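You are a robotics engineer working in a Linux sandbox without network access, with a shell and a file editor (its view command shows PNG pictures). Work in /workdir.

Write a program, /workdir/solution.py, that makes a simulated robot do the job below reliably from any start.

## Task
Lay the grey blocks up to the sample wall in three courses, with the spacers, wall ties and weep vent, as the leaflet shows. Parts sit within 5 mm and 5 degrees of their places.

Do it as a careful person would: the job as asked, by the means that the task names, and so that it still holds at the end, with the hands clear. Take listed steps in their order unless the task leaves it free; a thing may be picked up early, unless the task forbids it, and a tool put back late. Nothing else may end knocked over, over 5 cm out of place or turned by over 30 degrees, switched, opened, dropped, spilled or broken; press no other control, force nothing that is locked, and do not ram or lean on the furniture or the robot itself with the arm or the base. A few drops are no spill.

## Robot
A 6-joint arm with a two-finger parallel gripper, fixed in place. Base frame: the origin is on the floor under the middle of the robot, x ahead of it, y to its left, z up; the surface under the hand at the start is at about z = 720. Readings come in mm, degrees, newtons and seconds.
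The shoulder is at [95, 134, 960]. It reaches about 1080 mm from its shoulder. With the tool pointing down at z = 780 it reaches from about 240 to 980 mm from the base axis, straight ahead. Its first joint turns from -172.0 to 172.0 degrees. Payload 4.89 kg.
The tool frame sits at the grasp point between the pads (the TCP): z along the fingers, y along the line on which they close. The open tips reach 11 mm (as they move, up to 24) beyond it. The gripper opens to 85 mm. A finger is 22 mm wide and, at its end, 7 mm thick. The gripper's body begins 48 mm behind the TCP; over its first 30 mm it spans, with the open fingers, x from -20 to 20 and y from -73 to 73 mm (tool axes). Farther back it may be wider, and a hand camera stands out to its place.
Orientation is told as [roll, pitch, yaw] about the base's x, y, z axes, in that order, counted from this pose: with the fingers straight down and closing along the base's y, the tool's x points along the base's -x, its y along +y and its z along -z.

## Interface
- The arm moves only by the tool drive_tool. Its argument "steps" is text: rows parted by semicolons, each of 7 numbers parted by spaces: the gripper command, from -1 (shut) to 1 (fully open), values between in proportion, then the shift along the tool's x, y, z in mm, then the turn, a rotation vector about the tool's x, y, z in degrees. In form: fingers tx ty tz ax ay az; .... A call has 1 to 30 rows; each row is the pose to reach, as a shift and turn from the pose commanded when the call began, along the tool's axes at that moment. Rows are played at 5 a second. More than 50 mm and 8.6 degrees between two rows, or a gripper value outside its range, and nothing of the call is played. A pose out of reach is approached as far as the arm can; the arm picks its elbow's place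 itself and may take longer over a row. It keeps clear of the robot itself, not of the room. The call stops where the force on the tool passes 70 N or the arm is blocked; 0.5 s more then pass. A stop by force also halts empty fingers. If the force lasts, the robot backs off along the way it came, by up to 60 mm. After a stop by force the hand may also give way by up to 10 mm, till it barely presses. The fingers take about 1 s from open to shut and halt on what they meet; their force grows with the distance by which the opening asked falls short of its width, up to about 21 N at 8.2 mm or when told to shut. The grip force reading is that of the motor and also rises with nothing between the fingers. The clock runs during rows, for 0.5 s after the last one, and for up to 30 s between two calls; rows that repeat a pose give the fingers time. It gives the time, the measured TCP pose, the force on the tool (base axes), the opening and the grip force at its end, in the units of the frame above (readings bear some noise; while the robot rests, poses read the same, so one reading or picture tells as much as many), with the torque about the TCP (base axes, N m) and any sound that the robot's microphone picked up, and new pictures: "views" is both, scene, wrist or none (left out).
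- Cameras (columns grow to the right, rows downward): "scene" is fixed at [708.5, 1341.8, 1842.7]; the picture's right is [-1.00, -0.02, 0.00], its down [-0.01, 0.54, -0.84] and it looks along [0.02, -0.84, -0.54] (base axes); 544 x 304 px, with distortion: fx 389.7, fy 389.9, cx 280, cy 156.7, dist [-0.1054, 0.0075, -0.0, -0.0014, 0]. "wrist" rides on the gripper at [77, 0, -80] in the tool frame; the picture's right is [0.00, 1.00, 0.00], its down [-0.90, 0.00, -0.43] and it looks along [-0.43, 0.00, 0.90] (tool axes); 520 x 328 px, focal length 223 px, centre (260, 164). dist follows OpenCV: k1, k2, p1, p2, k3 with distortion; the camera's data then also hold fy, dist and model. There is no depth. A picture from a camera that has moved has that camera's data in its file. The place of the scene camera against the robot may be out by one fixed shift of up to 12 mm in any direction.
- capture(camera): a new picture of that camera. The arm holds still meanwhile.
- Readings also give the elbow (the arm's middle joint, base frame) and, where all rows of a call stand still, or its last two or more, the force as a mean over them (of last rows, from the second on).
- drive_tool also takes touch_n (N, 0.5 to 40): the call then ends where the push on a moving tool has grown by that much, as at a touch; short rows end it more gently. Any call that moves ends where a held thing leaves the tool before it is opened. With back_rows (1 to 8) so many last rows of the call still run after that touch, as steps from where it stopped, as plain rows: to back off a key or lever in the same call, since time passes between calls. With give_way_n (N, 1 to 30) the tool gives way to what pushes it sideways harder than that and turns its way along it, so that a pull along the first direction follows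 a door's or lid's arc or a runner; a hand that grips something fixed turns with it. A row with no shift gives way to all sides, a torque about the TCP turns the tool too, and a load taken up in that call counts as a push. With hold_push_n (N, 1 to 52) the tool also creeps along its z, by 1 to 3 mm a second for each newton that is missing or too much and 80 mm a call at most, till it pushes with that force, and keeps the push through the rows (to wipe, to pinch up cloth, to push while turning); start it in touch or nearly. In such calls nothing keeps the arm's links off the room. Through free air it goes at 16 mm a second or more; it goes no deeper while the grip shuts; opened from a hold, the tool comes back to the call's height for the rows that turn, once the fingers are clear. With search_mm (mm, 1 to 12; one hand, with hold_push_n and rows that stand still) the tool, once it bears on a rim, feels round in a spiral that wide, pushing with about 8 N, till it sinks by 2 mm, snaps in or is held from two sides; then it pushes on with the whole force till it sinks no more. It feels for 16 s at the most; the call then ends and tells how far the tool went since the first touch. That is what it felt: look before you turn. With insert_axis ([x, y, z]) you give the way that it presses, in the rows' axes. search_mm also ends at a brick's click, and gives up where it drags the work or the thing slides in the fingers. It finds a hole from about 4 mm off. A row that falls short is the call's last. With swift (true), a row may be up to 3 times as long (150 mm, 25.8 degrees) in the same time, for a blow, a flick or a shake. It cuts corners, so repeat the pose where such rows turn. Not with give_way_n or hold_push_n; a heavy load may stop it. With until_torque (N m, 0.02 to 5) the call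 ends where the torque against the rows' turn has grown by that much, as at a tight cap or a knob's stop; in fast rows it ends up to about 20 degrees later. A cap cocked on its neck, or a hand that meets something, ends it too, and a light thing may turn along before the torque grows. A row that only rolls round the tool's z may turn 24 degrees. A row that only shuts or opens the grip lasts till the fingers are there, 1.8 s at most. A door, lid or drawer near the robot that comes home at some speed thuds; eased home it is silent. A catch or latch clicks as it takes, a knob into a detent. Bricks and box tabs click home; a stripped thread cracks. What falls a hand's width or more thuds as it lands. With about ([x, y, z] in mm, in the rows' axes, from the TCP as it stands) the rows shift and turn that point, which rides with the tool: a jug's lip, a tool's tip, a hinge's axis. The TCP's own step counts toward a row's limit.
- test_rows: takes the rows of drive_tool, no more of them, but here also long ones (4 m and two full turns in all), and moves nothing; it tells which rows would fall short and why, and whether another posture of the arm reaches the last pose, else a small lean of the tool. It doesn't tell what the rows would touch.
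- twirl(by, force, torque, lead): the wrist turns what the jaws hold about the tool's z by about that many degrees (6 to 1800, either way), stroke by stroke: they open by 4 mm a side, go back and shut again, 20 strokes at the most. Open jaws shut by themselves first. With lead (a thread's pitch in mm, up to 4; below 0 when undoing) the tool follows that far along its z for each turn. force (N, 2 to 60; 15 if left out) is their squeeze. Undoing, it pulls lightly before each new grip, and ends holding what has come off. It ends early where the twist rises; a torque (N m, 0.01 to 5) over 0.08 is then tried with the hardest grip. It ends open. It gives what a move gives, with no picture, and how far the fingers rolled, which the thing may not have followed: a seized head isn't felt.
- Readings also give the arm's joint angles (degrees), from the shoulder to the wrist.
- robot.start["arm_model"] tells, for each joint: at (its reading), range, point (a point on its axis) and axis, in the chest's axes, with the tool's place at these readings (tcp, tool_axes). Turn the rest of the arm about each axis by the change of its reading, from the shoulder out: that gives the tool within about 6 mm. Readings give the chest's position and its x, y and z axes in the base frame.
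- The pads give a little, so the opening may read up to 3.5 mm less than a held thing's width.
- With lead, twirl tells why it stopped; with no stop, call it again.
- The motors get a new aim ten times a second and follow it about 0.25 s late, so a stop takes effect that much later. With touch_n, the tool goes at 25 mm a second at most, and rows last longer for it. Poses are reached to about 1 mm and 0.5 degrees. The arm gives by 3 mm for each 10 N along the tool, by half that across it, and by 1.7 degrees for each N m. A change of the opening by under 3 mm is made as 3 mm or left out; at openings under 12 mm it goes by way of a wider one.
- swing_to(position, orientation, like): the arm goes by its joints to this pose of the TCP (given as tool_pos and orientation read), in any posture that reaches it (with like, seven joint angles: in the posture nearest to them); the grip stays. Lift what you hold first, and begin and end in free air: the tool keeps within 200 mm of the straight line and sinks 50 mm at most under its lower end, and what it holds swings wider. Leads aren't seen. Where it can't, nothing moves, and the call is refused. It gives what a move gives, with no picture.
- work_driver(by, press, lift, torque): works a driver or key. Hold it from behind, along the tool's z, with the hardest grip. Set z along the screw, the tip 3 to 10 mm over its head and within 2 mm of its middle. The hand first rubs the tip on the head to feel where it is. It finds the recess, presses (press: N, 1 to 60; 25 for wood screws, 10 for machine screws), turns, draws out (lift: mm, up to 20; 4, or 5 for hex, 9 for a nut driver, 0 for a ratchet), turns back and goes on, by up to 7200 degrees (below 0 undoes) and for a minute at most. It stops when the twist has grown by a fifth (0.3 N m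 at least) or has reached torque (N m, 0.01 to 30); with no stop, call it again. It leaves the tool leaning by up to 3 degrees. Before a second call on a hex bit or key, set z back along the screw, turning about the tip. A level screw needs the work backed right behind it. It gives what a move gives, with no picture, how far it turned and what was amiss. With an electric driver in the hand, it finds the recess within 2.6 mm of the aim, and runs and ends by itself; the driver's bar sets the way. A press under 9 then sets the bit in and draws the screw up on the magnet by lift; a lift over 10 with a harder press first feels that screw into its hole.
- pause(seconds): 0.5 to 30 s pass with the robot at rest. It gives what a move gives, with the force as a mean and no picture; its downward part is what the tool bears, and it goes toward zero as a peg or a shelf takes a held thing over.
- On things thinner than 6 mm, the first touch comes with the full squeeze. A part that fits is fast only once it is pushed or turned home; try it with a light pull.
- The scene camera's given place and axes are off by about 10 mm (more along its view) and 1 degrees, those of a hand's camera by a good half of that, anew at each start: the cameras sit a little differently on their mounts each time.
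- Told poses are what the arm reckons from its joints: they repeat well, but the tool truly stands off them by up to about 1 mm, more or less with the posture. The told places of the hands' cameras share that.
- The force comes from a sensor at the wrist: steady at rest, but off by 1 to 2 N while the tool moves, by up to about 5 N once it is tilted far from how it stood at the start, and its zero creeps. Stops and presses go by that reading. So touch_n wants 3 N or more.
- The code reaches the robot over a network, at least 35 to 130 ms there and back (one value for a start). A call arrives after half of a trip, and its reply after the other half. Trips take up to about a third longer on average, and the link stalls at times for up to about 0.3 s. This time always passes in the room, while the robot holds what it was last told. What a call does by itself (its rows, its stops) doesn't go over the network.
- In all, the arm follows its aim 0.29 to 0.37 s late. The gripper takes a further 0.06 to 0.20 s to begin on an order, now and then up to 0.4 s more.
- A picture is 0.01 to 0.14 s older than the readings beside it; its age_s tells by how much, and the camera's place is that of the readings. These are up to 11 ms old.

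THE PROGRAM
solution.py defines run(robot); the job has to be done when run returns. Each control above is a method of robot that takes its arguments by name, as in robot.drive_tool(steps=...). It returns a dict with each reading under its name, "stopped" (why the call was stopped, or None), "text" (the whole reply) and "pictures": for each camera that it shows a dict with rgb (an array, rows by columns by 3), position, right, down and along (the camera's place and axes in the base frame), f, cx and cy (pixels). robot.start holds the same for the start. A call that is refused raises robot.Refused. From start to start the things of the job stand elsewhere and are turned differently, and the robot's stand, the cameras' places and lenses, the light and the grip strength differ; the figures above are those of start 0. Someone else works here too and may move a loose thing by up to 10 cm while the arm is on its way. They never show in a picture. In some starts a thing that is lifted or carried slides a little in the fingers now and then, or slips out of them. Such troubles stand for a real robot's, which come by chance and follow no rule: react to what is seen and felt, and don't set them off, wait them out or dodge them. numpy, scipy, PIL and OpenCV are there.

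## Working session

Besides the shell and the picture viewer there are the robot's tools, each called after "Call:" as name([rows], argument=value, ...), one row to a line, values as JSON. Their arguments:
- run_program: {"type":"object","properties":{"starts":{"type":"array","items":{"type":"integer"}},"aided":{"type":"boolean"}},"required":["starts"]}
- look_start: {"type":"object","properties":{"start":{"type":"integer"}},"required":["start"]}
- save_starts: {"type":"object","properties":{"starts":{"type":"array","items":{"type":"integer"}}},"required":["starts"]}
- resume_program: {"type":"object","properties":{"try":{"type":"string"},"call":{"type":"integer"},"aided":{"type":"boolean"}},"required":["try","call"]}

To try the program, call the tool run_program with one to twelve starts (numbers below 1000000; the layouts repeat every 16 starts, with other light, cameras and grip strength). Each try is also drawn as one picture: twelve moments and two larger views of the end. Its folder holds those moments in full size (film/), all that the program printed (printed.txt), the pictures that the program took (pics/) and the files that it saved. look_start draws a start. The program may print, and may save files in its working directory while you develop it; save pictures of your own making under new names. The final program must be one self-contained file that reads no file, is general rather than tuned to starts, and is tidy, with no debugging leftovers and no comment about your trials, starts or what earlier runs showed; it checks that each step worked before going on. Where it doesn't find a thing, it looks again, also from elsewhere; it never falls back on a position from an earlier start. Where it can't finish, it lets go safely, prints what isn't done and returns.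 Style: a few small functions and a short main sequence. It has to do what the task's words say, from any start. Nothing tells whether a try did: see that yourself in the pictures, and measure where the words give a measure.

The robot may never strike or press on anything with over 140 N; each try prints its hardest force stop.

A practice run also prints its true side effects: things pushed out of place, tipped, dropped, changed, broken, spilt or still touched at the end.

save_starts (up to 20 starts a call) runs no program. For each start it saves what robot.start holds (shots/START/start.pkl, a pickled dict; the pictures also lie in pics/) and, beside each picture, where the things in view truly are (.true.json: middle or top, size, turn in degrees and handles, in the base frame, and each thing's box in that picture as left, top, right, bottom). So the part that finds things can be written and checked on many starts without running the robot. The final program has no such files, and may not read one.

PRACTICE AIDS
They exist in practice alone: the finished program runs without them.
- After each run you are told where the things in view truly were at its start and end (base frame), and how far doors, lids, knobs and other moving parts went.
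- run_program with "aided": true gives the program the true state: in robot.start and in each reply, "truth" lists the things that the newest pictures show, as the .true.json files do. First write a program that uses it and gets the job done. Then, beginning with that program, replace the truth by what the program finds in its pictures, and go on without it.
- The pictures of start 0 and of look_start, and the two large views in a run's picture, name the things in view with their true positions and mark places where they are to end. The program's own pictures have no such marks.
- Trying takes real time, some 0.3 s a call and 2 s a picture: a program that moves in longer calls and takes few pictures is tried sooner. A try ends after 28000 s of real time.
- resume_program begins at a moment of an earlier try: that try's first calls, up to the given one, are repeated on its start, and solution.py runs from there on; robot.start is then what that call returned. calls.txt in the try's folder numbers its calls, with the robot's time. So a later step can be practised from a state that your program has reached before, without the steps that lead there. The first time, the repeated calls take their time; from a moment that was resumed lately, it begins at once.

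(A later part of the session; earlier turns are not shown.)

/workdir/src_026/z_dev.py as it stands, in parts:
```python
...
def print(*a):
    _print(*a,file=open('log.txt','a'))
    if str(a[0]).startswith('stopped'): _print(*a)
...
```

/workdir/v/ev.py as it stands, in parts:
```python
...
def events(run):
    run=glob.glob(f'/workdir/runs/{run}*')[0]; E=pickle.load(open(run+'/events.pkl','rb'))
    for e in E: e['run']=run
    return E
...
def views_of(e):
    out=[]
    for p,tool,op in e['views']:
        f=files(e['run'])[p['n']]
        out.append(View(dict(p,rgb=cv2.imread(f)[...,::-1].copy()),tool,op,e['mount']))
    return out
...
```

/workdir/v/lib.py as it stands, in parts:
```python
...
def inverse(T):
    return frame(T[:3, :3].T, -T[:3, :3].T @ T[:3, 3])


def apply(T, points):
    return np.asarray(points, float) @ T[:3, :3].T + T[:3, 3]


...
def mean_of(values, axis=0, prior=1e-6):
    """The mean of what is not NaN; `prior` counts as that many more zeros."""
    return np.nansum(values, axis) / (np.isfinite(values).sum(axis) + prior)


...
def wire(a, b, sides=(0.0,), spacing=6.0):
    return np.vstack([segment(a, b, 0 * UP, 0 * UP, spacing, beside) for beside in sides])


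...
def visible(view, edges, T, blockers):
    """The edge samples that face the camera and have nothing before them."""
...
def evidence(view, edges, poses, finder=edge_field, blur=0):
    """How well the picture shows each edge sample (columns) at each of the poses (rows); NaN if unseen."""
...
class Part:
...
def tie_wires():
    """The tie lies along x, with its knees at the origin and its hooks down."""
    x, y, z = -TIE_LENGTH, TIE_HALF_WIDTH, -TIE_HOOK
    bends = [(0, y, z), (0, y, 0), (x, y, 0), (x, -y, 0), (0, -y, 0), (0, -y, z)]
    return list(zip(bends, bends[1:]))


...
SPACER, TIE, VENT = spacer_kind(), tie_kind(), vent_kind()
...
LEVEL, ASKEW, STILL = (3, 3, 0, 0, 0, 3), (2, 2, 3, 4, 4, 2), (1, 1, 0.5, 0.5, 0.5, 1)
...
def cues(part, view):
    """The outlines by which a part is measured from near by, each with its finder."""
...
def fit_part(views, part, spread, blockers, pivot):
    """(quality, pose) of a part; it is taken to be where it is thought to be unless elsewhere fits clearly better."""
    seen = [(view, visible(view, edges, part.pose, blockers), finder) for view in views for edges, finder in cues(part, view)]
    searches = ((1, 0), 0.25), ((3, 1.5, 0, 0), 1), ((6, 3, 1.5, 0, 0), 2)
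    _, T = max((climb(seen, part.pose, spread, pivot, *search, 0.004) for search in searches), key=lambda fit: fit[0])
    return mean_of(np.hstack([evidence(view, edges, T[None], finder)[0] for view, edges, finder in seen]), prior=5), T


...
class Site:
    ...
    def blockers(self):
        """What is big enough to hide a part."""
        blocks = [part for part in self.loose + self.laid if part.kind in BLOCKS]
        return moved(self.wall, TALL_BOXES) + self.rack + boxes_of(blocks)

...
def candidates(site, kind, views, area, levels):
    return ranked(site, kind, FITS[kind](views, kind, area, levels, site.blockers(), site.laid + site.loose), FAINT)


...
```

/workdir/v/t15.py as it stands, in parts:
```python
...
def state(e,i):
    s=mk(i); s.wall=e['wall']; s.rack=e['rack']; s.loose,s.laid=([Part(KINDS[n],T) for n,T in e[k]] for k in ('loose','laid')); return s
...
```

```bash
cd /workdir/v && cat fake.py mc.py mkresume.py lg.py ev.py t32.py; ls /workdir /workdir/v /workdir/runs
```

```text
import lib
from data import *
KINDS={k.name:k for k in (FULL,HALF,SPACER,TIE,VENT)}
P=pickle.load(open('parts.pkl','rb'))
class Fake:
    class Refused(Exception): pass
    def __init__(s,i):
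        s.start=pickle.load(open(f'../shots/{i}/start.pkl','rb')); s.r=dict(s.start); s.rows=0; s.site=None; s.width=0
    def drive_tool(s,steps,**o):
        rows=np.array([list(map(float,r.split())) for r in steps.split(';')]); T=s.site.arm.tool; s.rows+=len(rows)
        prev=np.eye(4)
        for r in rows:
            N=nudge(r[1:]); g=gap(prev,N); assert g[0]<50 and g[1]<8.6,g; prev=N
            if s.site.arm.link_balls(T@N) is None: print('    !! out of reach')
        T=T@N
        s.r=dict(s.r,tool_pos=T[:3,3],orientation=Rotation.from_matrix(T[:3,:3]@DOWNWARD.T).as_euler('xyz',degrees=True),opening=max((rows[-1,0]+1)/2*85,s.width),stopped=None,text="")
        return s.r
    def capture(s,camera): return s.r
O={k:getattr(lib,k) for k in ('grasp','set_down','slide','release')}
def sim(i,verbose=True,perturb=None):
    r=Fake(i); site=Site(r); r.site=site; site.wall=P[i]['wall']; site.rack=moved(P[i]['rack'],RACK_BOXES)
    site.loose=[Part(KINDS[n],T) for n,T in P[i]['parts']]
    for p in site.loose:
        low=p.points[:,2].min()-site.wall[2,3]
        if p.kind is TIE and low<0: p.pose=shift(z=-low)@p.pose
    if perturb: perturb(site)
    lib.confirm=lambda *a:None; lib.is_laid=lambda *a:False
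    lib.measure_held=lambda site: site.arm.tool@site.held.pose
    def grasp(site,plan):
        r.width=plan.grip.width; T=plan.part.pose@plan.grip.pose
        if verbose and (plan.cost>10 or tilt(T)>31): print(f'   {len(site.laid)} {plan.action} {plan.part.kind.name} at',apply(inverse(site.wall),plan.part.pose[:3,3]).round(),f'cost {plan.cost:.1f} gripcost {plan.grip.cost:.1f} open {plan.opening:.0f} tilt {tilt(T):.0f}')
        O['grasp'](site,plan)
    def release(site,*a): O['release'](site,*a); r.width=0
    def set_down(site,goal):
        O['set_down'](site,goal); p=site.loose[-1]
        if p.kind is TIE and 0.7>abs(goal[2,1])>0.3: print("   rolled"); p.pose=on_bench(site,TIE,goal@turn(x=-np.degrees(np.arcsin(goal[2,1]))))
        if verbose: print('   aside',p.kind.name,apply(inverse(site.wall),goal[:3,3]).round())
    def slide(site,plan):
        a=inverse(site.wall)@plan.part.pose; O['slide'](site,plan); c=inverse(site.wall)@plan.goal; G=plan.grip.pose
        print('   slide',len(site.laid),plan.part.kind.name,a[:2,3].round(),round(heading(a)),'->',c[:2,3].round(),round(heading(c)),'roll',round(np.degrees(np.arcsin(G[2,1]))),'x',round(G[0,3]))
    def survey(site,swing=0):
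        site.arm.asked=85; r.width=0; site.surveyed=True
        v=look(site,[(t,b+swing,*x) for t,b,*x in BENCH_VIEWS])
        if len(v)<10: print('   views',len(v))
    lib.grasp,lib.release,lib.set_down,lib.slide,lib.survey=grasp,release,set_down,slide,survey
    t=time.time()
    try:
        site.go(shift(*LOOKOUT)@turn(y=-12)@frame(DOWNWARD,0)); look(site,[((0, 60, 100), 90, 15, 420)]); v=look(site,WALL_VIEWS)
        for kind,place in STEPS: lay(site,kind,site.wall@place)
    except Trouble as e: print('   FAILED',e,[(p.kind.name,apply(inverse(site.wall),p.pose[:3,3]).round().tolist(),taking_cost(site,p)) for p in site.loose]); pickle.dump(dict(loose=[(p.kind.name,p.pose) for p in site.loose]),open('fail.pkl','wb'))
    print(i,'laid',len(site.laid),'rows',r.rows,f'{time.time()-t:.0f}s',flush=True)
Site.snap=lambda s:1
if __name__=='__main__':
    for i in map(int,sys.argv[1:]): sim(i)
from fake import *
def perturb_with(seed,move):
    def perturb(site):
        g=np.random.default_rng(seed); site.arm.shoulder=site.arm.shoulder+g.normal(0,1.5,3)*[1,1,0.3]
        for p in site.loose:
            if p.kind is not VENT and not (p.kind is TIE and tilt(p.pose)<5): p.pose=shift(*g.normal(0,0.7,2))@p.pose@(turn(z=g.normal(0,0.5)) if p.kind is not TIE else np.eye(4))
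        for _ in range(200*move):
            p=site.loose[g.integers(len(site.loose))]
            if p.kind is VENT or (p.kind is TIE and tilt(p.pose)<5): continue
            d=g.uniform(50,100)*unit(np.r_[g.normal(size=2),0]); q=Part(p.kind,shift(*d)@p.pose)
            raised=[b for b in site.obstacles(p) if is_raised(site,b)]; pts=np.vstack([q.points,q.points*[1,1,0]+[0,0,site.wall[2,3]+2]])
            if distance_to(raised,pts).min()>8 and distance_to(moved(site.wall,[HEADROOM]),q.points*[1,1,0]+[0,0,site.wall[2,3]+28]).max()<-5:
                print('   moved',p.kind.name,apply(inverse(site.wall),p.pose[:3,3]).round(),'->',apply(inverse(site.wall),q.pose[:3,3]).round()); p.pose=q.pose; break
    return perturb
if __name__=='__main__':
    seed,move=int(sys.argv[1]),int(sys.argv[2])
    for i in (map(int,sys.argv[3:]) if sys.argv[3:] else sorted(P)): sim(i,True,perturb_with(seed*100+i,move))
# mkresume.py RUN CALL [body.py]: solution.py that goes on from that call with the site's state restored
import sys,pickle,glob,subprocess,base64,re
run=glob.glob(f'/workdir/runs/{sys.argv[1]}*')[0]; call=int(sys.argv[2])
E=pickle.load(open(run+'/events.pkl','rb')); e=[e for e in E if e['n']<=call+1][-1]
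st=pickle.load(open(f"/workdir/shots/{int(run.split('start')[-1])%16}/start.pkl",'rb'))
loose=list(e['loose'])+([e['part']] if e['part'] and e['tag']=='confirm' and e['part'][1][2,3]<e['wall'][2,3]+4 else [])
S=dict(wall=e['wall'],mount=e['mount'],rack=e['rack'],loose=loose,laid=e['laid'],model=st['arm_model'])
subprocess.run(['/workdir/build.sh','dev'])
body=open(sys.argv[3]).read() if len(sys.argv)>3 else '''
def body(site):
    try:
        for kind,place in STEPS[len(site.laid):]: lay(site,kind,site.wall@place)
    except Trouble as t: print('stopped',t)
'''
open('/workdir/solution.py','a').write(f'''
import base64
_S=_pk.loads(base64.b64decode({base64.b64encode(pickle.dumps(S))!r}))
def _run(robot):
    robot.start=dict(robot.pause(seconds=0.5),arm_model=_S['model'],pictures=robot.capture(camera='wrist')['pictures'])
    site=Site(robot); K={{k.name:k for k in (FULL,HALF,SPACER,TIE,VENT)}}
    site.wall,site.mount,site.rack=_S['wall'],_S['mount'],_S['rack']; site.surveyed=True
    site.loose,site.laid=([Part(K[n],T) for n,T in _S[k]] for k in ('loose','laid'))
    body(site)
'''+body)
print(e['n'],e['tag'],len(S['loose']),len(S['laid']))
import sys,glob,re
# condensed log: only unusual lines
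for d in sorted(glob.glob(f'/workdir/runs/{sys.argv[1]}*')):
    L=open(d+'/log.txt').read().splitlines(); print('==',d.split('/')[-1],L[-1][:12]); last=None; rep=0; lo={}
    for l in L:
        m=re.match(r'\[(\d+) t\d+\] (confirm|held) (.*) q([\d.-]+) at (.*) \| (.*) d ((?:\S+ ){5}\S+)',l); show=None
        if m:
            k=m[3]; q=float(m[4]); lo[k]=min(lo.get(k,1),q); dd=list(map(float,m[7].split()))
            if max(map(abs,dd[:3]))>3 or max(map(abs,dd[3:]))>3 or q<{'spacer':.25,'tie':.34}.get(k,.41): show=f'{m[1]} {m[2]} {k} q{q} at {m[5]} | {m[6]} d {m[7]}'
        elif 'survey' in l: show=re.sub(r' t\d+\]',']',l).replace('half block','H').replace('block','B').replace('spacer','s')[:int(sys.argv[2]) if len(sys.argv)>2 else 20]
        elif ' plan ' in l: show=l if float(l.split('cost ')[1].split()[0])>12 or ' lay ' not in l else None
        elif ' down ' in l:
            z=float(l.split('[')[-1].strip(' ]').split()[-1]); show=l[:22]+l[l.rindex('['):] if z<-5.5 or 'stopped' in l and 'force on the tool changed' not in l else None
        elif 'shut' in l: show=l if abs(float(l.split()[-1])-float(l.split()[-3])-1)>2.5 else None
        else: show=l[:125]
        if show:
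            key=re.sub(r'[\d.-]+','',show)[:40]
            if key in (last or ()) and rep>3: rep+=1; continue
            rep=rep+1 if key in (last or ()) else 0; last=((last or ())+(key,))[-3:]; print('  ',show)
    print('   min q',lo)
from data import *
KINDS={k.name:k for k in (FULL,HALF,SPACER,TIE,VENT)}
def events(run):
    run=glob.glob(f'/workdir/runs/{run}*')[0]; E=pickle.load(open(run+'/events.pkl','rb'))
    for e in E: e['run']=run
    return E
@lru_cache
def files(run):
    F=sorted(glob.glob(run+'/pics/*_wrist.png'),key=lambda f:int(os.path.basename(f).split('_')[0]))[1:]
    N=[int(l.split()[0]) for l in open(run+'/calls.txt') if 'capture' in l]
    return dict(zip(N,F))
def views_of(e):
    out=[]
    for p,tool,op in e['views']:
        f=files(e['run'])[p['n']]
        out.append(View(dict(p,rgb=cv2.imread(f)[...,::-1].copy()),tool,op,e['mount']))
    return out
def blockers_of(e): return moved(e['wall'],ROOM_BOXES)+e['rack']+boxes_of([Part(KINDS[n],T) for n,T in e['loose']+e['laid']])
def overlay(v,items,s=1.5,label='',crop=None):
    im=cv2.resize(v.shot[0]['rgb'][...,::-1].copy(),None,fx=s,fy=s,interpolation=cv2.INTER_CUBIC)
    m=cv2.resize(np.isnan(v.rgb[...,0]).astype(np.uint8),im.shape[1::-1],interpolation=cv2.INTER_NEAREST)
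    cv2.drawContours(im,cv2.findContours(m,cv2.RETR_LIST,cv2.CHAIN_APPROX_NONE)[0],-1,(255,200,0),1)
    for E,T,col in items:
        E=visible(v,E,T,[]); P=apply(T,E[:,:3]); p=v.project(P); a=unit(v.project(P+E[:,3:6]@T[:3,:3].T)-p)
        z=apply(inverse(v.camera),P)[:,2:]; p=p+a[:,::-1]*[1,-1]*E[:,12:]*v.focal/z
        for q in (p+0.5)*s-0.5:
            if abs(q).max()<5000: cv2.circle(im,tuple(np.rint(q*8).astype(int)),9,col,-1,cv2.LINE_AA,3)
    if crop: im=im[int(crop[2]*s):int(crop[3]*s),int(crop[0]*s):int(crop[1]*s)].copy()
    cv2.putText(im,label,(5,15),0,0.5,(0,255,255),1); return im
def tiles(ims,cols,out='a.png'):
    ims=list(ims)
    while len(ims)%cols: ims.append(np.zeros_like(ims[0]))
    cv2.imwrite(out,np.vstack([np.hstack(ims[r:r+cols]) for r in range(0,len(ims),cols)]))
if __name__=='__main__':
    E=events(sys.argv[1]); s=float(sys.argv[2]); cols=int(sys.argv[3]); crop=eval(sys.argv[4]); ims=[]
    for n in map(int,sys.argv[5:]):
        e=[e for e in E if e['n']==n and e['part']][0]; k=KINDS[e['part'][0]]
        for v in views_of(e): ims.append(overlay(v,[(k.edges,e['part'][1],(0,255,0)),(k.edges,e['T'],(255,0,255))],s,f"{n} {e['tag']} {e['grade']:.2f}",crop))
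    tiles(ims,cols)
from t15 import *
import lib
def fmt(s,p): L=inverse(s.wall)@p.pose; return f"{apply(inverse(s.wall),p.middle).round().astype(int).tolist()}{Rotation.from_matrix(L[:3,:3]).as_euler('xyz',degrees=True).round().astype(int).tolist()}"
lib.LOG=lambda site,tag,*a,**k:print(tag,end=' ')
for a in sys.argv[1:]:
    run,_,ns=a.partition(':'); i=int(run.split('start')[-1])%16
    for e in events(run):
        if e['part'] and (e['tag']=='confirm' or e['tag'].startswith('examine')) and len(e['views'])>1 and (not ns or str(e['n']) in ns.split(',')):
            s=state(e,i if i!=12 else 0); V=views_of(e); lib.look_at=lambda *a:V; g=Part(KINDS[e['part'][0]],e['part'][1]); s.left[VENT]=g.pose; t=time.time()
            print(run,e['n'],g.kind.name,fmt(s,Part(g.kind,e['T'])),end=' '); F=examine(s,g); print([fmt(s,p) for p in F],f'{time.time()-t:.0f}s',flush=True)
/workdir:
__pycache__
build.sh
ed.py
pics
runs
shots
solution.py
src
src_010
src_015
src_021
src_026
src_old
start0
v

/workdir/runs:
002_start0
003_start0
004_start1
005_start1
005_start2
005_start3
005_start6
006_start0
006_start10
006_start11
006_start12
006_start13
006_start14
006_start15
006_start4
006_start5
006_start7
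006_start8
006_start9
007_start0
008_start0
009_start1
010_start1
011_start17
011_start19
011_start20
011_start22
012_start22
013_start22
014_start22
015_start19
016_start19
017_start19
018_start32
018_start34
018_start36
018_start37
018_start38
018_start40
018_start42
018_start44
019_start42
020_start42
021_start48
021_start49
021_start50
021_start51
021_start52
021_start55
021_start57
021_start58
021_start59
021_start61
021_start62
021_start63
022_start48
023_start48
024_start58
025_start48
026_start48
026_start50
026_start51
026_start58

/workdir/v:
a.png
b.png
ba0.py
body.py
c.png
cal0.pkl
cam.py
data.py
dbg.py
dbg2.py
dbg3.py
dbg4.py
dbg5.py
draw.py
ev.py
fail.pkl
fake.py
lg.py
lib.py
lib_old.py
m0.py
m1.txt
m2.txt
map.py
mc.py
mc_a.txt
mkparts.py
mkresume.py
o1.txt
o2.txt
ov.py
parts.pkl
reach.py
reach2.py
s1.py
s2.py
s3.py
s4.py
s5.py
scene0.png
scene1.png
show.py
t1.py
t10.py
t11.py
t12.py
t13.py
t14.py
t15.py
t16.py
t17.py
t18.py
t19.py
t2.py
t20.py
t21.py
t22.py
t23.py
t24.py
t25.py
t26.py
t27.py
t28.py
t29.py
t3.py
t30.py
t31.py
t32.py
t4.py
t5.py
t6.py
t7.py
t8.py
t9.py
wrist0.png
wrist1.png
```

View /workdir/start0/pics/000_scene.png

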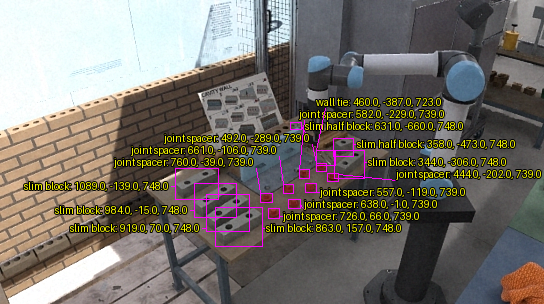

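```bash
cd /workdir/v && cat t15.py t31.py t21.py t24.py data.py; ls ../runs/026_start48; cat ../runs/026_start48/printed.txt | head -30; python3 lg.py 026_start48 | cut -c1-150 | head -60
```

```text
from ev import *
from t8 import *
import lib
def state(e,i):
    s=mk(i); s.wall=e['wall']; s.rack=e['rack']; s.loose,s.laid=([Part(KINDS[n],T) for n,T in e[k]] for k in ('loose','laid')); return s
def place(s,T): s.arm.reply=s.robot.r=dict(s.robot.r,tool_pos=T[:3,3],orientation=Rotation.from_matrix(T[:3,:3]@DOWNWARD.T).as_euler('xyz',degrees=True))
if __name__=='__main__':
 E=events('021_start48')
 for n,row in ((264,9),(320,11),(481,9)):
  c=[e for e in E if e['n']==n and e['tag']=='confirm'][0]; s=state(c,0); tie=Part(TIE,c['T']); s.loose.append(tie); W=inverse(s.wall)
  place(s,c['views'][-1][1]); p=plan_for(s,tie,[s.wall@STEPS[8][1]]); s.arm.asked=p.opening; print(n,p.cost)
  s.go=lambda *stops:[print(k+1,(W@T)[:3,3].round(),round(tilt(T)),'end',apply(W,s.arm.link_balls(T)[11,:3]).round(),'mid',apply(W,s.arm.link_balls(T)[6,:3]).round(),(distance_to(s.obstacles(),s.arm.link_balls(T)[:20,:3])-s.arm.link_balls(T)[:20,3]).min().round()) for k,T in enumerate([T for a,b in zip((s.arm.tool,*stops),stops) for T in s.arm.path(a,b)]) if abs(k+1-row)<3]
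  travel(s,way_in(tie.pose@p.grip.pose)[0])
from t15 import *
import lib
lib.LOG=lambda *a,**k:None
def fmt(s,p): L=inverse(s.wall)@p.pose; return f"{p.kind.name[0]}{apply(inverse(s.wall),p.points.mean(0)).round().astype(int).tolist()}t{np.degrees(np.arccos(L[2,2])):.0f}"
def resurvey(run,e,memory=()):
    i=int(run.split('start')[-1])%16; s=state(e,i if i!=12 else 0); old=s.loose; s.loose=list(memory); V=views_of(e); t=time.time()
    lib.look=lambda *a:V; ex=[]; lib.examine=lambda site,g:(ex.append(fmt(site,g)),[])[1]; DEBUG.clear(); G={}
    def cand(site,kind,*a): r=C(site,kind,*a); G[kind.name]=[round(float(g),2) for g,_ in r[:9]]; return r
    lib.candidates=cand
    survey(s)
    near=lambda p,L:any(q.kind is p.kind and abs(q.points.mean(0)-p.points.mean(0)).max()<3 for q in L)
    print(run,e['n'],f'{time.time()-t:.0f}s',DEBUG,G,'\n    lost',[fmt(s,p) for p in old if not near(p,s.loose)],'new',[fmt(s,p) for p in s.loose if not near(p,old)],'examine',ex,flush=True)
    return s
C=lib.candidates
if __name__=='__main__':
  for a in sys.argv[1:]:
    run,_,n=a.partition(':'); resurvey(run,[e for e in events(run) if e['tag']=='survey' and (not n or e['n']==int(n))][0])
from t15 import *
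def last(run,i,n=None):
    E=events(run); e=[e for e in E if e['tag']=='survey' and (n is None or e['n']==n)][-1]; return state(e,i)
def show(s,p,t):
    W=inverse(s.wall)
    if not p.part: print('   none',f'{time.time()-t:.1f}s'); return
    T=p.part.pose@p.grip.pose
    print('  ',p.action,round(p.cost,1),'gripcost',round(p.grip.cost,1),'w',p.grip.width,p.grip.pose[:3,3],'along',(W@T)[:3,2],'to',(W@p.goal)[:3,3],(W@p.goal)[2,:3],f'{time.time()-t:.1f}s')
if __name__=='__main__':
  for run,i in (('018_start36',4),('021_start51',3)):
    s=last(run,i); far=s.loose[0]
    for laid in (0,9,17):
        s2=imagined(s,laid=s.laid[:laid]); t=time.time(); print(run,laid,len(list(ways_to_take(s2,far,slants(s2,far))))); show(s2,slide_plan(s2,far),t)
from t21 import *
s=last('021_start50',2,708); tie=[p for p in s.loose if p.kind is TIE][0]
for k in range(5):
    t=time.time(); p=plan_for(s,tie,[s.wall@STEPS[16][1]]); show(s,p,t)
    if not p.part or p.action=='lay': break
    tie.pose=p.goal
    print('     put along',(inverse(s.wall)@p.goal@p.grip.pose)[:3,2], 'close',(inverse(s.wall)@p.goal@p.grip.pose)[:3,1])
from lib import *
import pickle,json,glob,time,sys,os
np.set_printoptions(suppress=True,precision=2,linewidth=170)
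def load(i):
    p=sorted(glob.glob(f'/workdir/runs/*_start{i}/survey.pkl'))
    if not p: return None
    d=pickle.load(open(p[-1],'rb')); m=d['mount']
    d['views']=[View(a,b,c,m) for a,b,c,_ in d['log']]
    d['truth']={}
    for *_,t in d['log']:
        for x in t or []: d['truth'][(x['name'],tuple(x['centre']))]=x
    return d
def u8(a): return np.clip(np.nan_to_num(a),0,255).astype(np.uint8)[...,::-1].copy()
calls.txt
events.pkl
film
film.png
log.txt
pics
printed.txt
solution.py
stopped: the half block could not be laid; not laid: half block, spacer, spacer, spacer, spacer, tie, block, block
== 026_start48 stopped: the
   [44 t87] tie near tie q0.45 at 246.6 95.3 30.6 | 1.2 -14.0 -82.0 d 0.0 0.0 0.0 0.0 0.0 0.0
   [44] survey B(-427,-
   [44 t87] plan set aside spacer [ 46. -52.   0.] cost 7.5 open 76 tilt 0 to [ 450. -170.    0.]
   [76 t147] plan slide block [-378.  244.    0.] cost 14.9 open 85 tilt 20 to [-360.  160.    0.]
   86 confirm block q0.54 at -360.5 170.3 0.0 | 0.0 0.0 -3.8 d -0.5 10.3 0.0 0.0 0.0 -3.5
   116 confirm vent q0.35 at 289.7 100.6 3.9 | 0.4 -0.1 90.2 d 1.2 0.1 0.0 -0.0 -0.0 -0.0
   [123 t234] down stoppe[-0.3  0.1 -5.6]
   125 held vent q0.39 at -0.5 5.4 14.0 | 0.1 -0.5 89.7 d -0.8 0.4 0.4 0.1 -0.5 -0.4
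   137 held spacer q0.22 at -152.9 0.7 84.9 | -0.1 -0.1 134.9 d 0.6 0.1 0.3 -0.1 -0.1 0.0
   154 held spacer q0.24 at -51.8 1.7 84.8 | 0.6 0.5 135.3 d 1.0 -0.0 0.1 0.8 0.1 0.0
   [202 t394] plan lay tie [248.  21.  31.] cost 13.9 open 63 tilt 20 to [-102.   95.   68.]
   211 held tie q0.31 at -102.8 95.7 119.0 | 2.1 -1.1 89.4 d -0.2 0.7 -0.3 2.2 -1.0 -0.3
   [225 t452] plan lay tie [395. 301.  31.] cost 14.6 open 63 tilt 21 to [102.  95.  68.]
   234 held tie q0.28 at 100.9 92.3 121.0 | 1.2 -0.1 90.1 d -1.1 0.8 0.3 1.3 -0.0 0.1
   looking again: stopped in row 7: the held thing left the tool; the commanded pose is now the measured one
   [278 t581] tie near tie q0.47 at 246.6 95.7 30.5 | 1.0 -14.1 -81.9 d 0.0 0.0 0.0 0.0 0.0 0.0
   [278] survey B(-427,
   [295 t614] plan slide half block [316. 287.   0.] cost 16.4 open 85 tilt 23 to [330. 250.   0.]
   309 confirm half block q0.38 at 375.9 -38.5 0.0 | 0.0 0.0 169.9 d -0.1 -0.1 0.0 0.0 0.0 -0.0
   looking again: stopped in row 7: the held thing left the tool; the commanded pose is now the measured one
   [357] survey B(-427,
   [363 t771] is_laid half block q0.07 at 151.2 -0.3 76.0 | 0.1 0.2 -0.1 d -1.2 -0.3 1.4 0.1 0.2 -0.1
   looking again: no half block is to be seen
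   [383] survey B(-427,
   [389 t820] is_laid half block q0.07 at 150.8 -0.5 75.2 | -0.1 -0.3 0.0 d -1.6 -0.5 0.5 -0.1 -0.3 0.0
   [389 t820] plan set aside spacer [ -15. -146.    0.] cost 4.2 open 76 tilt 0 to [ -30. -170.    0.]
   [404 t848] plan set aside spacer [ 124. -169.    0.] cost 4.2 open 76 tilt 0 to [  90. -170.    0.]
   406 confirm spacer q0.01 at 122.6 -168.1 0.0 | 0.0 0.0 134.8 d 1.5 0.9 0.0 0.0 0.0 0.0
   looking again: the spacer is not where it was
   [428] survey B(-427,
   [434 t927] is_laid half block q0.07 at 150.8 -0.2 74.8 | 0.2 -0.3 0.1 d -1.6 -0.2 0.1 0.2 -0.3 0.1
   looking again: no half block is to be seen
   [454] survey B(-427,
   [460 t978] is_laid half block q0.07 at 151.0 -0.2 75.2 | 0.0 -0.2 -0.1 d -1.4 -0.2 0.6 0.0 -0.2 -0.1
   looking again: the tie cannot be taken where it lies
   [488] survey B(-427,
   [494 t1067] is_laid half block q0.08 at 150.9 0.2 76.1 | 0.2 0.1 -0.1 d -1.5 0.2 1.4 0.2 0.1 -0.1
   looking again: no half block is to be seen
   [514] survey B(-427,
   [520 t1117] is_laid half block q0.06 at 151.5 -0.6 76.0 | 0.0 0.1 0.2 d -0.9 -0.6 1.3 0.0 0.1 0.2
   looking again: the tie cannot be taken where it lies
   [546 t1182] tie near tie q0.56 at 98.9 138.0 1.9 | -109.4 49.1 75.9 d 0.0 0.0 0.0 0.0 0.0 0.0
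   [546] survey B(-427,
   [552 t1194] is_laid half block q0.07 at 150.2 -0.2 74.5 | -0.1 0.2 -1.2 d -2.2 -0.2 -0.1 -0.1 0.2 -1.2
   looking again: the tie cannot be taken where it lies
   [572] survey B(-427,
   [578 t1240] is_laid half block q0.06 at 150.9 0.0 74.4 | 0.0 0.0 -0.2 d -1.5 0.0 -0.2 0.0 0.0 -0.2
   looking again: the tie cannot be taken where it lies
   [598] survey B(-427,
   [604 t1286] plan set aside spacer [ -29. -171.    0.] cost 4.2 open 76 tilt 0 to [  30. -170.    0.]
   [619 t1312] plan set aside spacer [  30. -170.    0.] cost 4.0 open 76 tilt 0 to [  30. -170.    0.]
   stopped: the half block could not be laid; not laid: half block, spacer, spacer, spacer, spacer, tie, block, block
   min q {'spacer': 0.01, 'block': 0.43, 'vent': 0.35, 'tie': 0.28, 'half block': 0.38}
```

```bash
cd /workdir/v && cat > t33.py <<'EOF'
from t15 import *
import lib
def fmt(s,p): L=inverse(s.wall)@p.pose; return f"{apply(inverse(s.wall),p.middle).round().astype(int).tolist()}{Rotation.from_matrix(L[:3,:3]).as_euler('xyz',degrees=True).round().astype(int).tolist()}"
def segs(V,p,bl):
    out=[]
    for a,b in tie_wires():
        e=wire(a,b,spacing=4); vals=[]
        for v in V:
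            f=cues(p,v)[-1][1]; vals.append(evidence(v,visible(v,e,p.pose,bl),p.pose[None],f)[0])
        out.append(mean_of(np.concatenate(vals),prior=1))
    return np.round(out,2)
R=[]
for a in sys.argv[1:]:
    run,_,ns=a.partition(':'); i=int(run.split('start')[-1])%16
    for e in events(run):
        if e['part'] and e['part'][0]=='tie' and (e['tag']=='confirm' or e['tag'].startswith('examine')) and len(e['views'])>1 and (not ns or str(e['n']) in ns.split(',')):
            s=state(e,i if i!=12 else 0); V=views_of(e); g=Part(TIE,e['part'][1]); x,y,_=apply(inverse(s.wall),g.middle)
            area = s.wall, (x - 170, x + 170), (y - 170, y + 170)
            C=[g]+[p for _,p in candidates(s,TIE,V,area,range(0,150,20))[:3]]
            for k,p in enumerate(C):
                gr,T=fit_part(V,p,ASKEW,s.blockers(),p.pivot); q=Part(TIE,T)
                print(run,e['n'],k,f'{gr:.2f}',fmt(s,q),segs(V,q,s.blockers()),f'{np.linalg.norm(q.points-Part(TIE,e["T"]).points,axis=1).mean():.0f}',flush=True)
EOF
(OMP_NUM_THREADS=1 python3 t33.py 026_start48 026_start50 021_start49 021_start52 > o1.txt 2>&1 &) ; OMP_NUM_THREADS=1 timeout 550 python3 t33.py 026_start58 021_start55 021_start57 021_start59 021_start61 > o2.txt 2>&1; cat o1.txt o2.txt | sed 's/_start/_/' | cut -c1-130
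```

```text
026_48 202 0 0.57 [244, -21, 15][-1, -14, 84] [0.02 0.8  0.59 0.81 0.19] 0
026_48 202 1 0.57 [244, -21, 15][0, -14, 84] [0.02 0.8  0.59 0.81 0.18] 0
026_48 202 2 0.27 [399, 26, 41][46, 0, -180] [-0.01  0.31  0.44  0.44 -0.  ] 169
026_48 202 3 0.23 [126, -44, 62][2, 2, 1] [0.02 0.25 0.   0.46 0.  ] 140
026_48 225 0 0.52 [432, 280, 15][0, -15, 151] [0.07 0.72 0.56 0.73 0.  ] 0
026_48 225 1 0.52 [432, 280, 15][0, -15, 151] [0.07 0.72 0.56 0.74 0.  ] 0
026_50 44 0 0.47 [214, 39, 23][0, -2, 24] [0.31 0.7  0.48 0.72 0.07] 0
026_50 44 1 0.47 [214, 39, 23][0, -2, 24] [0.31 0.7  0.48 0.72 0.07] 0
026_50 44 2 0.26 [389, 32, 77][-84, 5, 1] [0.   0.29 0.25 0.18 0.  ] 187
026_50 44 3 0.28 [410, 35, 32][-66, -3, -2] [-0.01  0.    0.28  0.24  0.  ] 199
026_50 221 0 0.58 [-150, -170, 14][0, -14, 0] [0.05 0.79 0.69 0.8  0.28] 0
026_50 221 1 0.58 [-150, -170, 14][0, -14, 0] [0.05 0.79 0.69 0.8  0.28] 0
026_50 221 2 0.31 [-155, -38, 22][-127, -2, -179] [-0.01  0.53  0.41  0.29  0.1 ] 164
026_50 244 0 0.52 [390, 192, 15][6, -14, 173] [0.25 0.65 0.73 0.76 0.01] 0
026_50 244 1 0.52 [390, 192, 15][6, -14, 173] [0.24 0.66 0.74 0.77 0.01] 0
026_50 244 2 0.30 [216, 140, 21][-132, 1, -91] [0.   0.38 0.45 0.19 0.  ] 195
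026_50 386 0 0.47 [506, 175, 26][8, -22, -111] [0.27 0.64 0.66 0.57 0.36] 0
026_50 386 1 0.47 [506, 175, 26][8, -22, -111] [0.26 0.63 0.66 0.57 0.35] 0
026_50 386 2 0.34 [389, 157, 15][92, 0, -180] [0.1  0.48 0.   0.   0.  ] 129
021_49 187 0 0.48 [384, 312, 14][0, -15, 153] [-0.03  0.64  0.69  0.63 -0.03] 0
021_49 187 1 0.48 [384, 312, 14][0, -15, 153] [-0.03  0.64  0.69  0.63 -0.03] 0
021_49 210 0 0.58 [413, 114, 30][0, 0, -26] [ 0.18  0.78  0.69  0.74 -0.01] 0
021_49 210 1 0.58 [413, 114, 30][0, 1, -26] [ 0.17  0.78  0.7   0.74 -0.01] 0
021_49 210 2 0.30 [437, 50, 45][73, -1, 0] [0.35 0.31 0.22 0.34 0.26] 76
021_49 244 0 0.58 [495, 106, 30][0, 0, 90] [-0.01  0.82  0.54  0.81  0.1 ] 0
021_49 244 1 0.58 [495, 106, 30][0, 0, 90] [-0.03  0.82  0.54  0.81  0.09] 0
021_49 388 0 0.57 [382, 116, 30][0, 0, -37] [0.07 0.8  0.65 0.78 0.08] 0
021_49 388 1 0.57 [382, 116, 30][0, 0, -37] [0.07 0.8  0.65 0.78 0.08] 0
021_49 388 2 0.30 [221, 102, 24][-141, -2, -89] [ 0.    0.49  0.04  0.26 -0.14] 164
021_49 388 3 0.34 [230, 189, 95][-39, 3, 94] [0.   0.49 0.61 0.48 0.  ] 194
021_52 199 0 0.56 [355, 106, 31][0, 0, 90] [ 0.15  0.78  0.68  0.81 -0.09] 0
021_52 199 1 0.56 [355, 106, 31][0, 0, 90] [ 0.15  0.78  0.68  0.81 -0.08] 0
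021_52 199 2 0.26 [416, 43, 47][-99, -2, 180] [ 0.57  0.36  0.48  0.26 -0.03] 114
021_52 222 0 0.55 [425, 107, 30][0, 0, 90] [-0.07  0.77  0.72  0.81  0.01] 0
021_52 222 1 0.56 [425, 107, 30][0, 0, 90] [-0.06  0.77  0.72  0.81  0.02] 0
021_52 222 2 0.47 [224, -50, 37][-109, 30, -166] [0.   0.   0.52 0.   0.  ] 257
021_52 222 3 0.32 [396, 48, 16][100, -1, 0] [ 0.57  0.28  0.    0.   -0.  ] 96
021_52 400 0 0.49 [504, 178, 29][-1, 3, 61] [0.02 0.6  0.71 0.64 0.12] 0
021_52 400 1 0.49 [504, 178, 29][-1, 3, 61] [0.02 0.6  0.71 0.64 0.13] 0
026_58 48 0 0.44 [195, 60, 18][-1, -9, -13] [0.05 0.74 0.4  0.69 0.2 ] 0
026_58 48 1 0.44 [379, 71, 81][-67, 1, 89] [ 0.32  0.69  0.   -0.    0.  ] 205
026_58 48 2 0.44 [195, 60, 19][-1, -10, -13] [0.04 0.74 0.42 0.69 0.19] 0
026_58 194 0 0.64 [425, 108, 31][0, 0, 90] [ 0.07  0.8   0.73  0.81 -0.04] 0
026_58 194 1 0.63 [425, 108, 31][0, 0, 90] [ 0.07  0.8   0.73  0.81 -0.04] 0
026_58 217 0 0.56 [-150, -140, 14][0, -14, 0] [0.11 0.78 0.68 0.78 0.39] 0
026_58 217 1 0.56 [-150, -140, 14][-1, -14, 0] [0.11 0.77 0.68 0.78 0.4 ] 0
026_58 217 2 0.30 [-43, -57, 56][121, -1, -1] [ 0.    0.35  0.    0.48 -0.01] 144
026_58 357 0 0.33 [540, 182, 20][90, 0, 82] [0.58 0.53 0.22 0.3  0.4 ] 0
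026_58 357 1 0.33 [540, 182, 20][90, 0, 82] [0.62 0.53 0.22 0.3  0.42] 0
026_58 398 0 0.57 [34, -139, 20][89, 0, 89] [0.65 0.76 0.1  0.8  0.58] 0
026_58 398 1 0.57 [34, -139, 20][89, 0, 89] [0.65 0.76 0.1  0.8  0.58] 0
026_58 398 2 0.36 [-53, -38, 24][121, 1, 1] [ 0.09  0.44  0.67  0.48 -0.01] 135
026_58 398 3 0.30 [147, -34, 17][121, 11, 7] [0.   0.42 0.12 0.47 0.  ] 168
026_58 431 0 0.53 [-51, -136, 19][90, 0, 60] [ 0.52  0.75 -0.01  0.79  0.39] 0
026_58 431 1 0.53 [-51, -136, 19][90, 0, 60] [ 0.53  0.75 -0.01  0.79  0.39] 0
026_58 431 2 0.32 [36, -36, 21][-120, -3, -178] [0.   0.51 0.38 0.35 0.07] 141
021_55 191 0 0.65 [495, 104, 30][0, 0, 90] [-0.1   0.74  0.74  0.7   0.1 ] 0
021_55 191 1 0.64 [495, 104, 30][0, 0, 90] [-0.1   0.74  0.74  0.7   0.1 ] 0
021_55 214 0 0.61 [341, 106, 30][1, 0, -103] [ 0.05  0.79  0.68  0.81 -0.05] 0
021_55 214 1 0.60 [341, 106, 30][0, 0, -103] [ 0.05  0.79  0.68  0.82 -0.05] 0
021_55 359 0 0.62 [416, 127, 25][0, -20, 90] [-0.01  0.81  0.64  0.8  -0.05] 0
021_55 359 1 0.62 [416, 127, 25][0, -20, 90] [-0.01  0.81  0.64  0.8  -0.05] 0
021_55 359 2 0.29 [232, 99, 22][45, -4, -87] [0.   0.23 0.58 0.38 0.01] 210
021_55 359 3 0.28 [544, -4, 15][-136, 7, 83] [-0.01  0.34  0.41  0.25 -0.  ] 186
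021_57 169 0 0.57 [425, 107, 30][0, 0, 90] [ 0.06  0.78  0.67  0.82 -0.19] 0
021_57 169 1 0.58 [425, 107, 30][0, 0, 90] [ 0.07  0.79  0.67  0.82 -0.18] 0
021_57 169 2 0.27 [452, 48, 17][-94, -4, 176] [0.14 0.   0.   0.29 0.56] 94
021_57 169 3 0.24 [263, 93, 41][36, 1, -92] [ 0.02  0.28  0.    0.32 -0.02] 190
021_57 192 0 0.55 [494, 107, 31][0, 0, 90] [-0.07  0.8   0.58  0.8  -0.  ] 0
021_57 192 1 0.53 [494, 107, 31][0, 0, 90] [-0.06  0.8   0.59  0.8  -0.01] 0
021_57 335 0 0.51 [345, 201, 23][1, -12, -118] [0.01 0.76 0.69 0.77 0.09] 0
021_57 335 1 0.51 [345, 201, 23][1, -12, -118] [0.01 0.76 0.69 0.77 0.09] 0
021_57 335 2 0.33 [217, 48, 23][137, -3, 87] [0.01 0.37 0.49 0.47 0.03] 205
021_57 335 3 0.26 [406, 146, 36][32, -1, 180] [-0.    0.36  0.12  0.42 -0.09] 86
021_59 270 0 0.58 [494, 107, 30][1, 0, 90] [0.06 0.83 0.68 0.85 0.23] 0
021_59 270 1 0.58 [494, 107, 30][0, 0, 90] [0.08 0.84 0.68 0.86 0.23] 0
021_59 270 2 0.45 [331, 246, 35][-148, -16, -38] [0.42 0.62 0.   0.   0.  ] 220
021_59 270 3 0.35 [362, 212, 39][120, -18, -39] [-0.03  0.42  0.7   0.39 -0.  ] 177
021_59 293 0 0.54 [294, 237, 15][0, -15, 158] [0.1  0.76 0.58 0.72 0.17] 0
021_59 293 1 0.52 [443, 71, 25][-110, 14, -25] [ 0.    0.62  0.45  0.17 -0.05] 230
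021_59 293 2 0.54 [294, 237, 15][0, -15, 158] [0.1  0.76 0.58 0.73 0.17] 0
021_59 293 3 0.40 [403, 69, 15][19, -11, 156] [0.09 0.45 0.4  0.57 0.29] 199
021_59 438 0 0.57 [367, 92, 31][0, -1, 160] [-0.03  0.8   0.65  0.8   0.13] 0
021_59 438 1 0.58 [367, 92, 31][0, -1, 160] [-0.03  0.8   0.65  0.8   0.12] 0
021_59 438 2 0.31 [221, 70, 25][-140, -1, -89] [-0.    0.53  0.03  0.23  0.09] 166
021_59 438 3 0.23 [220, 118, 24][-140, -6, -85] [-0.    0.43  0.21  0.2   0.  ] 163
021_61 211 0 0.48 [354, 247, 15][0, -14, -25] [0.12 0.62 0.64 0.65 0.15] 0
021_61 211 1 0.60 [354, 106, 31][1, -1, 90] [0.05 0.79 0.63 0.83 0.2 ] 150
021_61 211 2 0.49 [354, 247, 15][0, -14, -25] [0.1  0.63 0.64 0.65 0.15] 0
021_61 211 3 0.40 [395, 55, 44][-51, 0, -89] [0.   0.66 0.4  0.31 0.  ] 206
021_61 234 0 0.58 [425, 108, 31][0, 0, 90] [0.16 0.81 0.7  0.85 0.17] 0
021_61 234 1 0.58 [425, 108, 31][0, 1, 90] [0.17 0.82 0.7  0.85 0.17] 0
021_61 234 2 0.58 [355, 107, 31][0, 1, 90] [ 0.12  0.82  0.49  0.82 -0.19] 70
021_61 399 0 0.59 [355, 107, 30][0, 1, 90] [-0.02  0.81  0.7   0.8   0.16] 0
021_61 399 1 0.60 [355, 107, 30][0, 0, 90] [-0.02  0.82  0.7   0.82  0.16] 0
021_61 399 2 0.28 [219, 74, 23][-137, 0, -90] [0.1  0.53 0.03 0.21 0.  ] 171
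```

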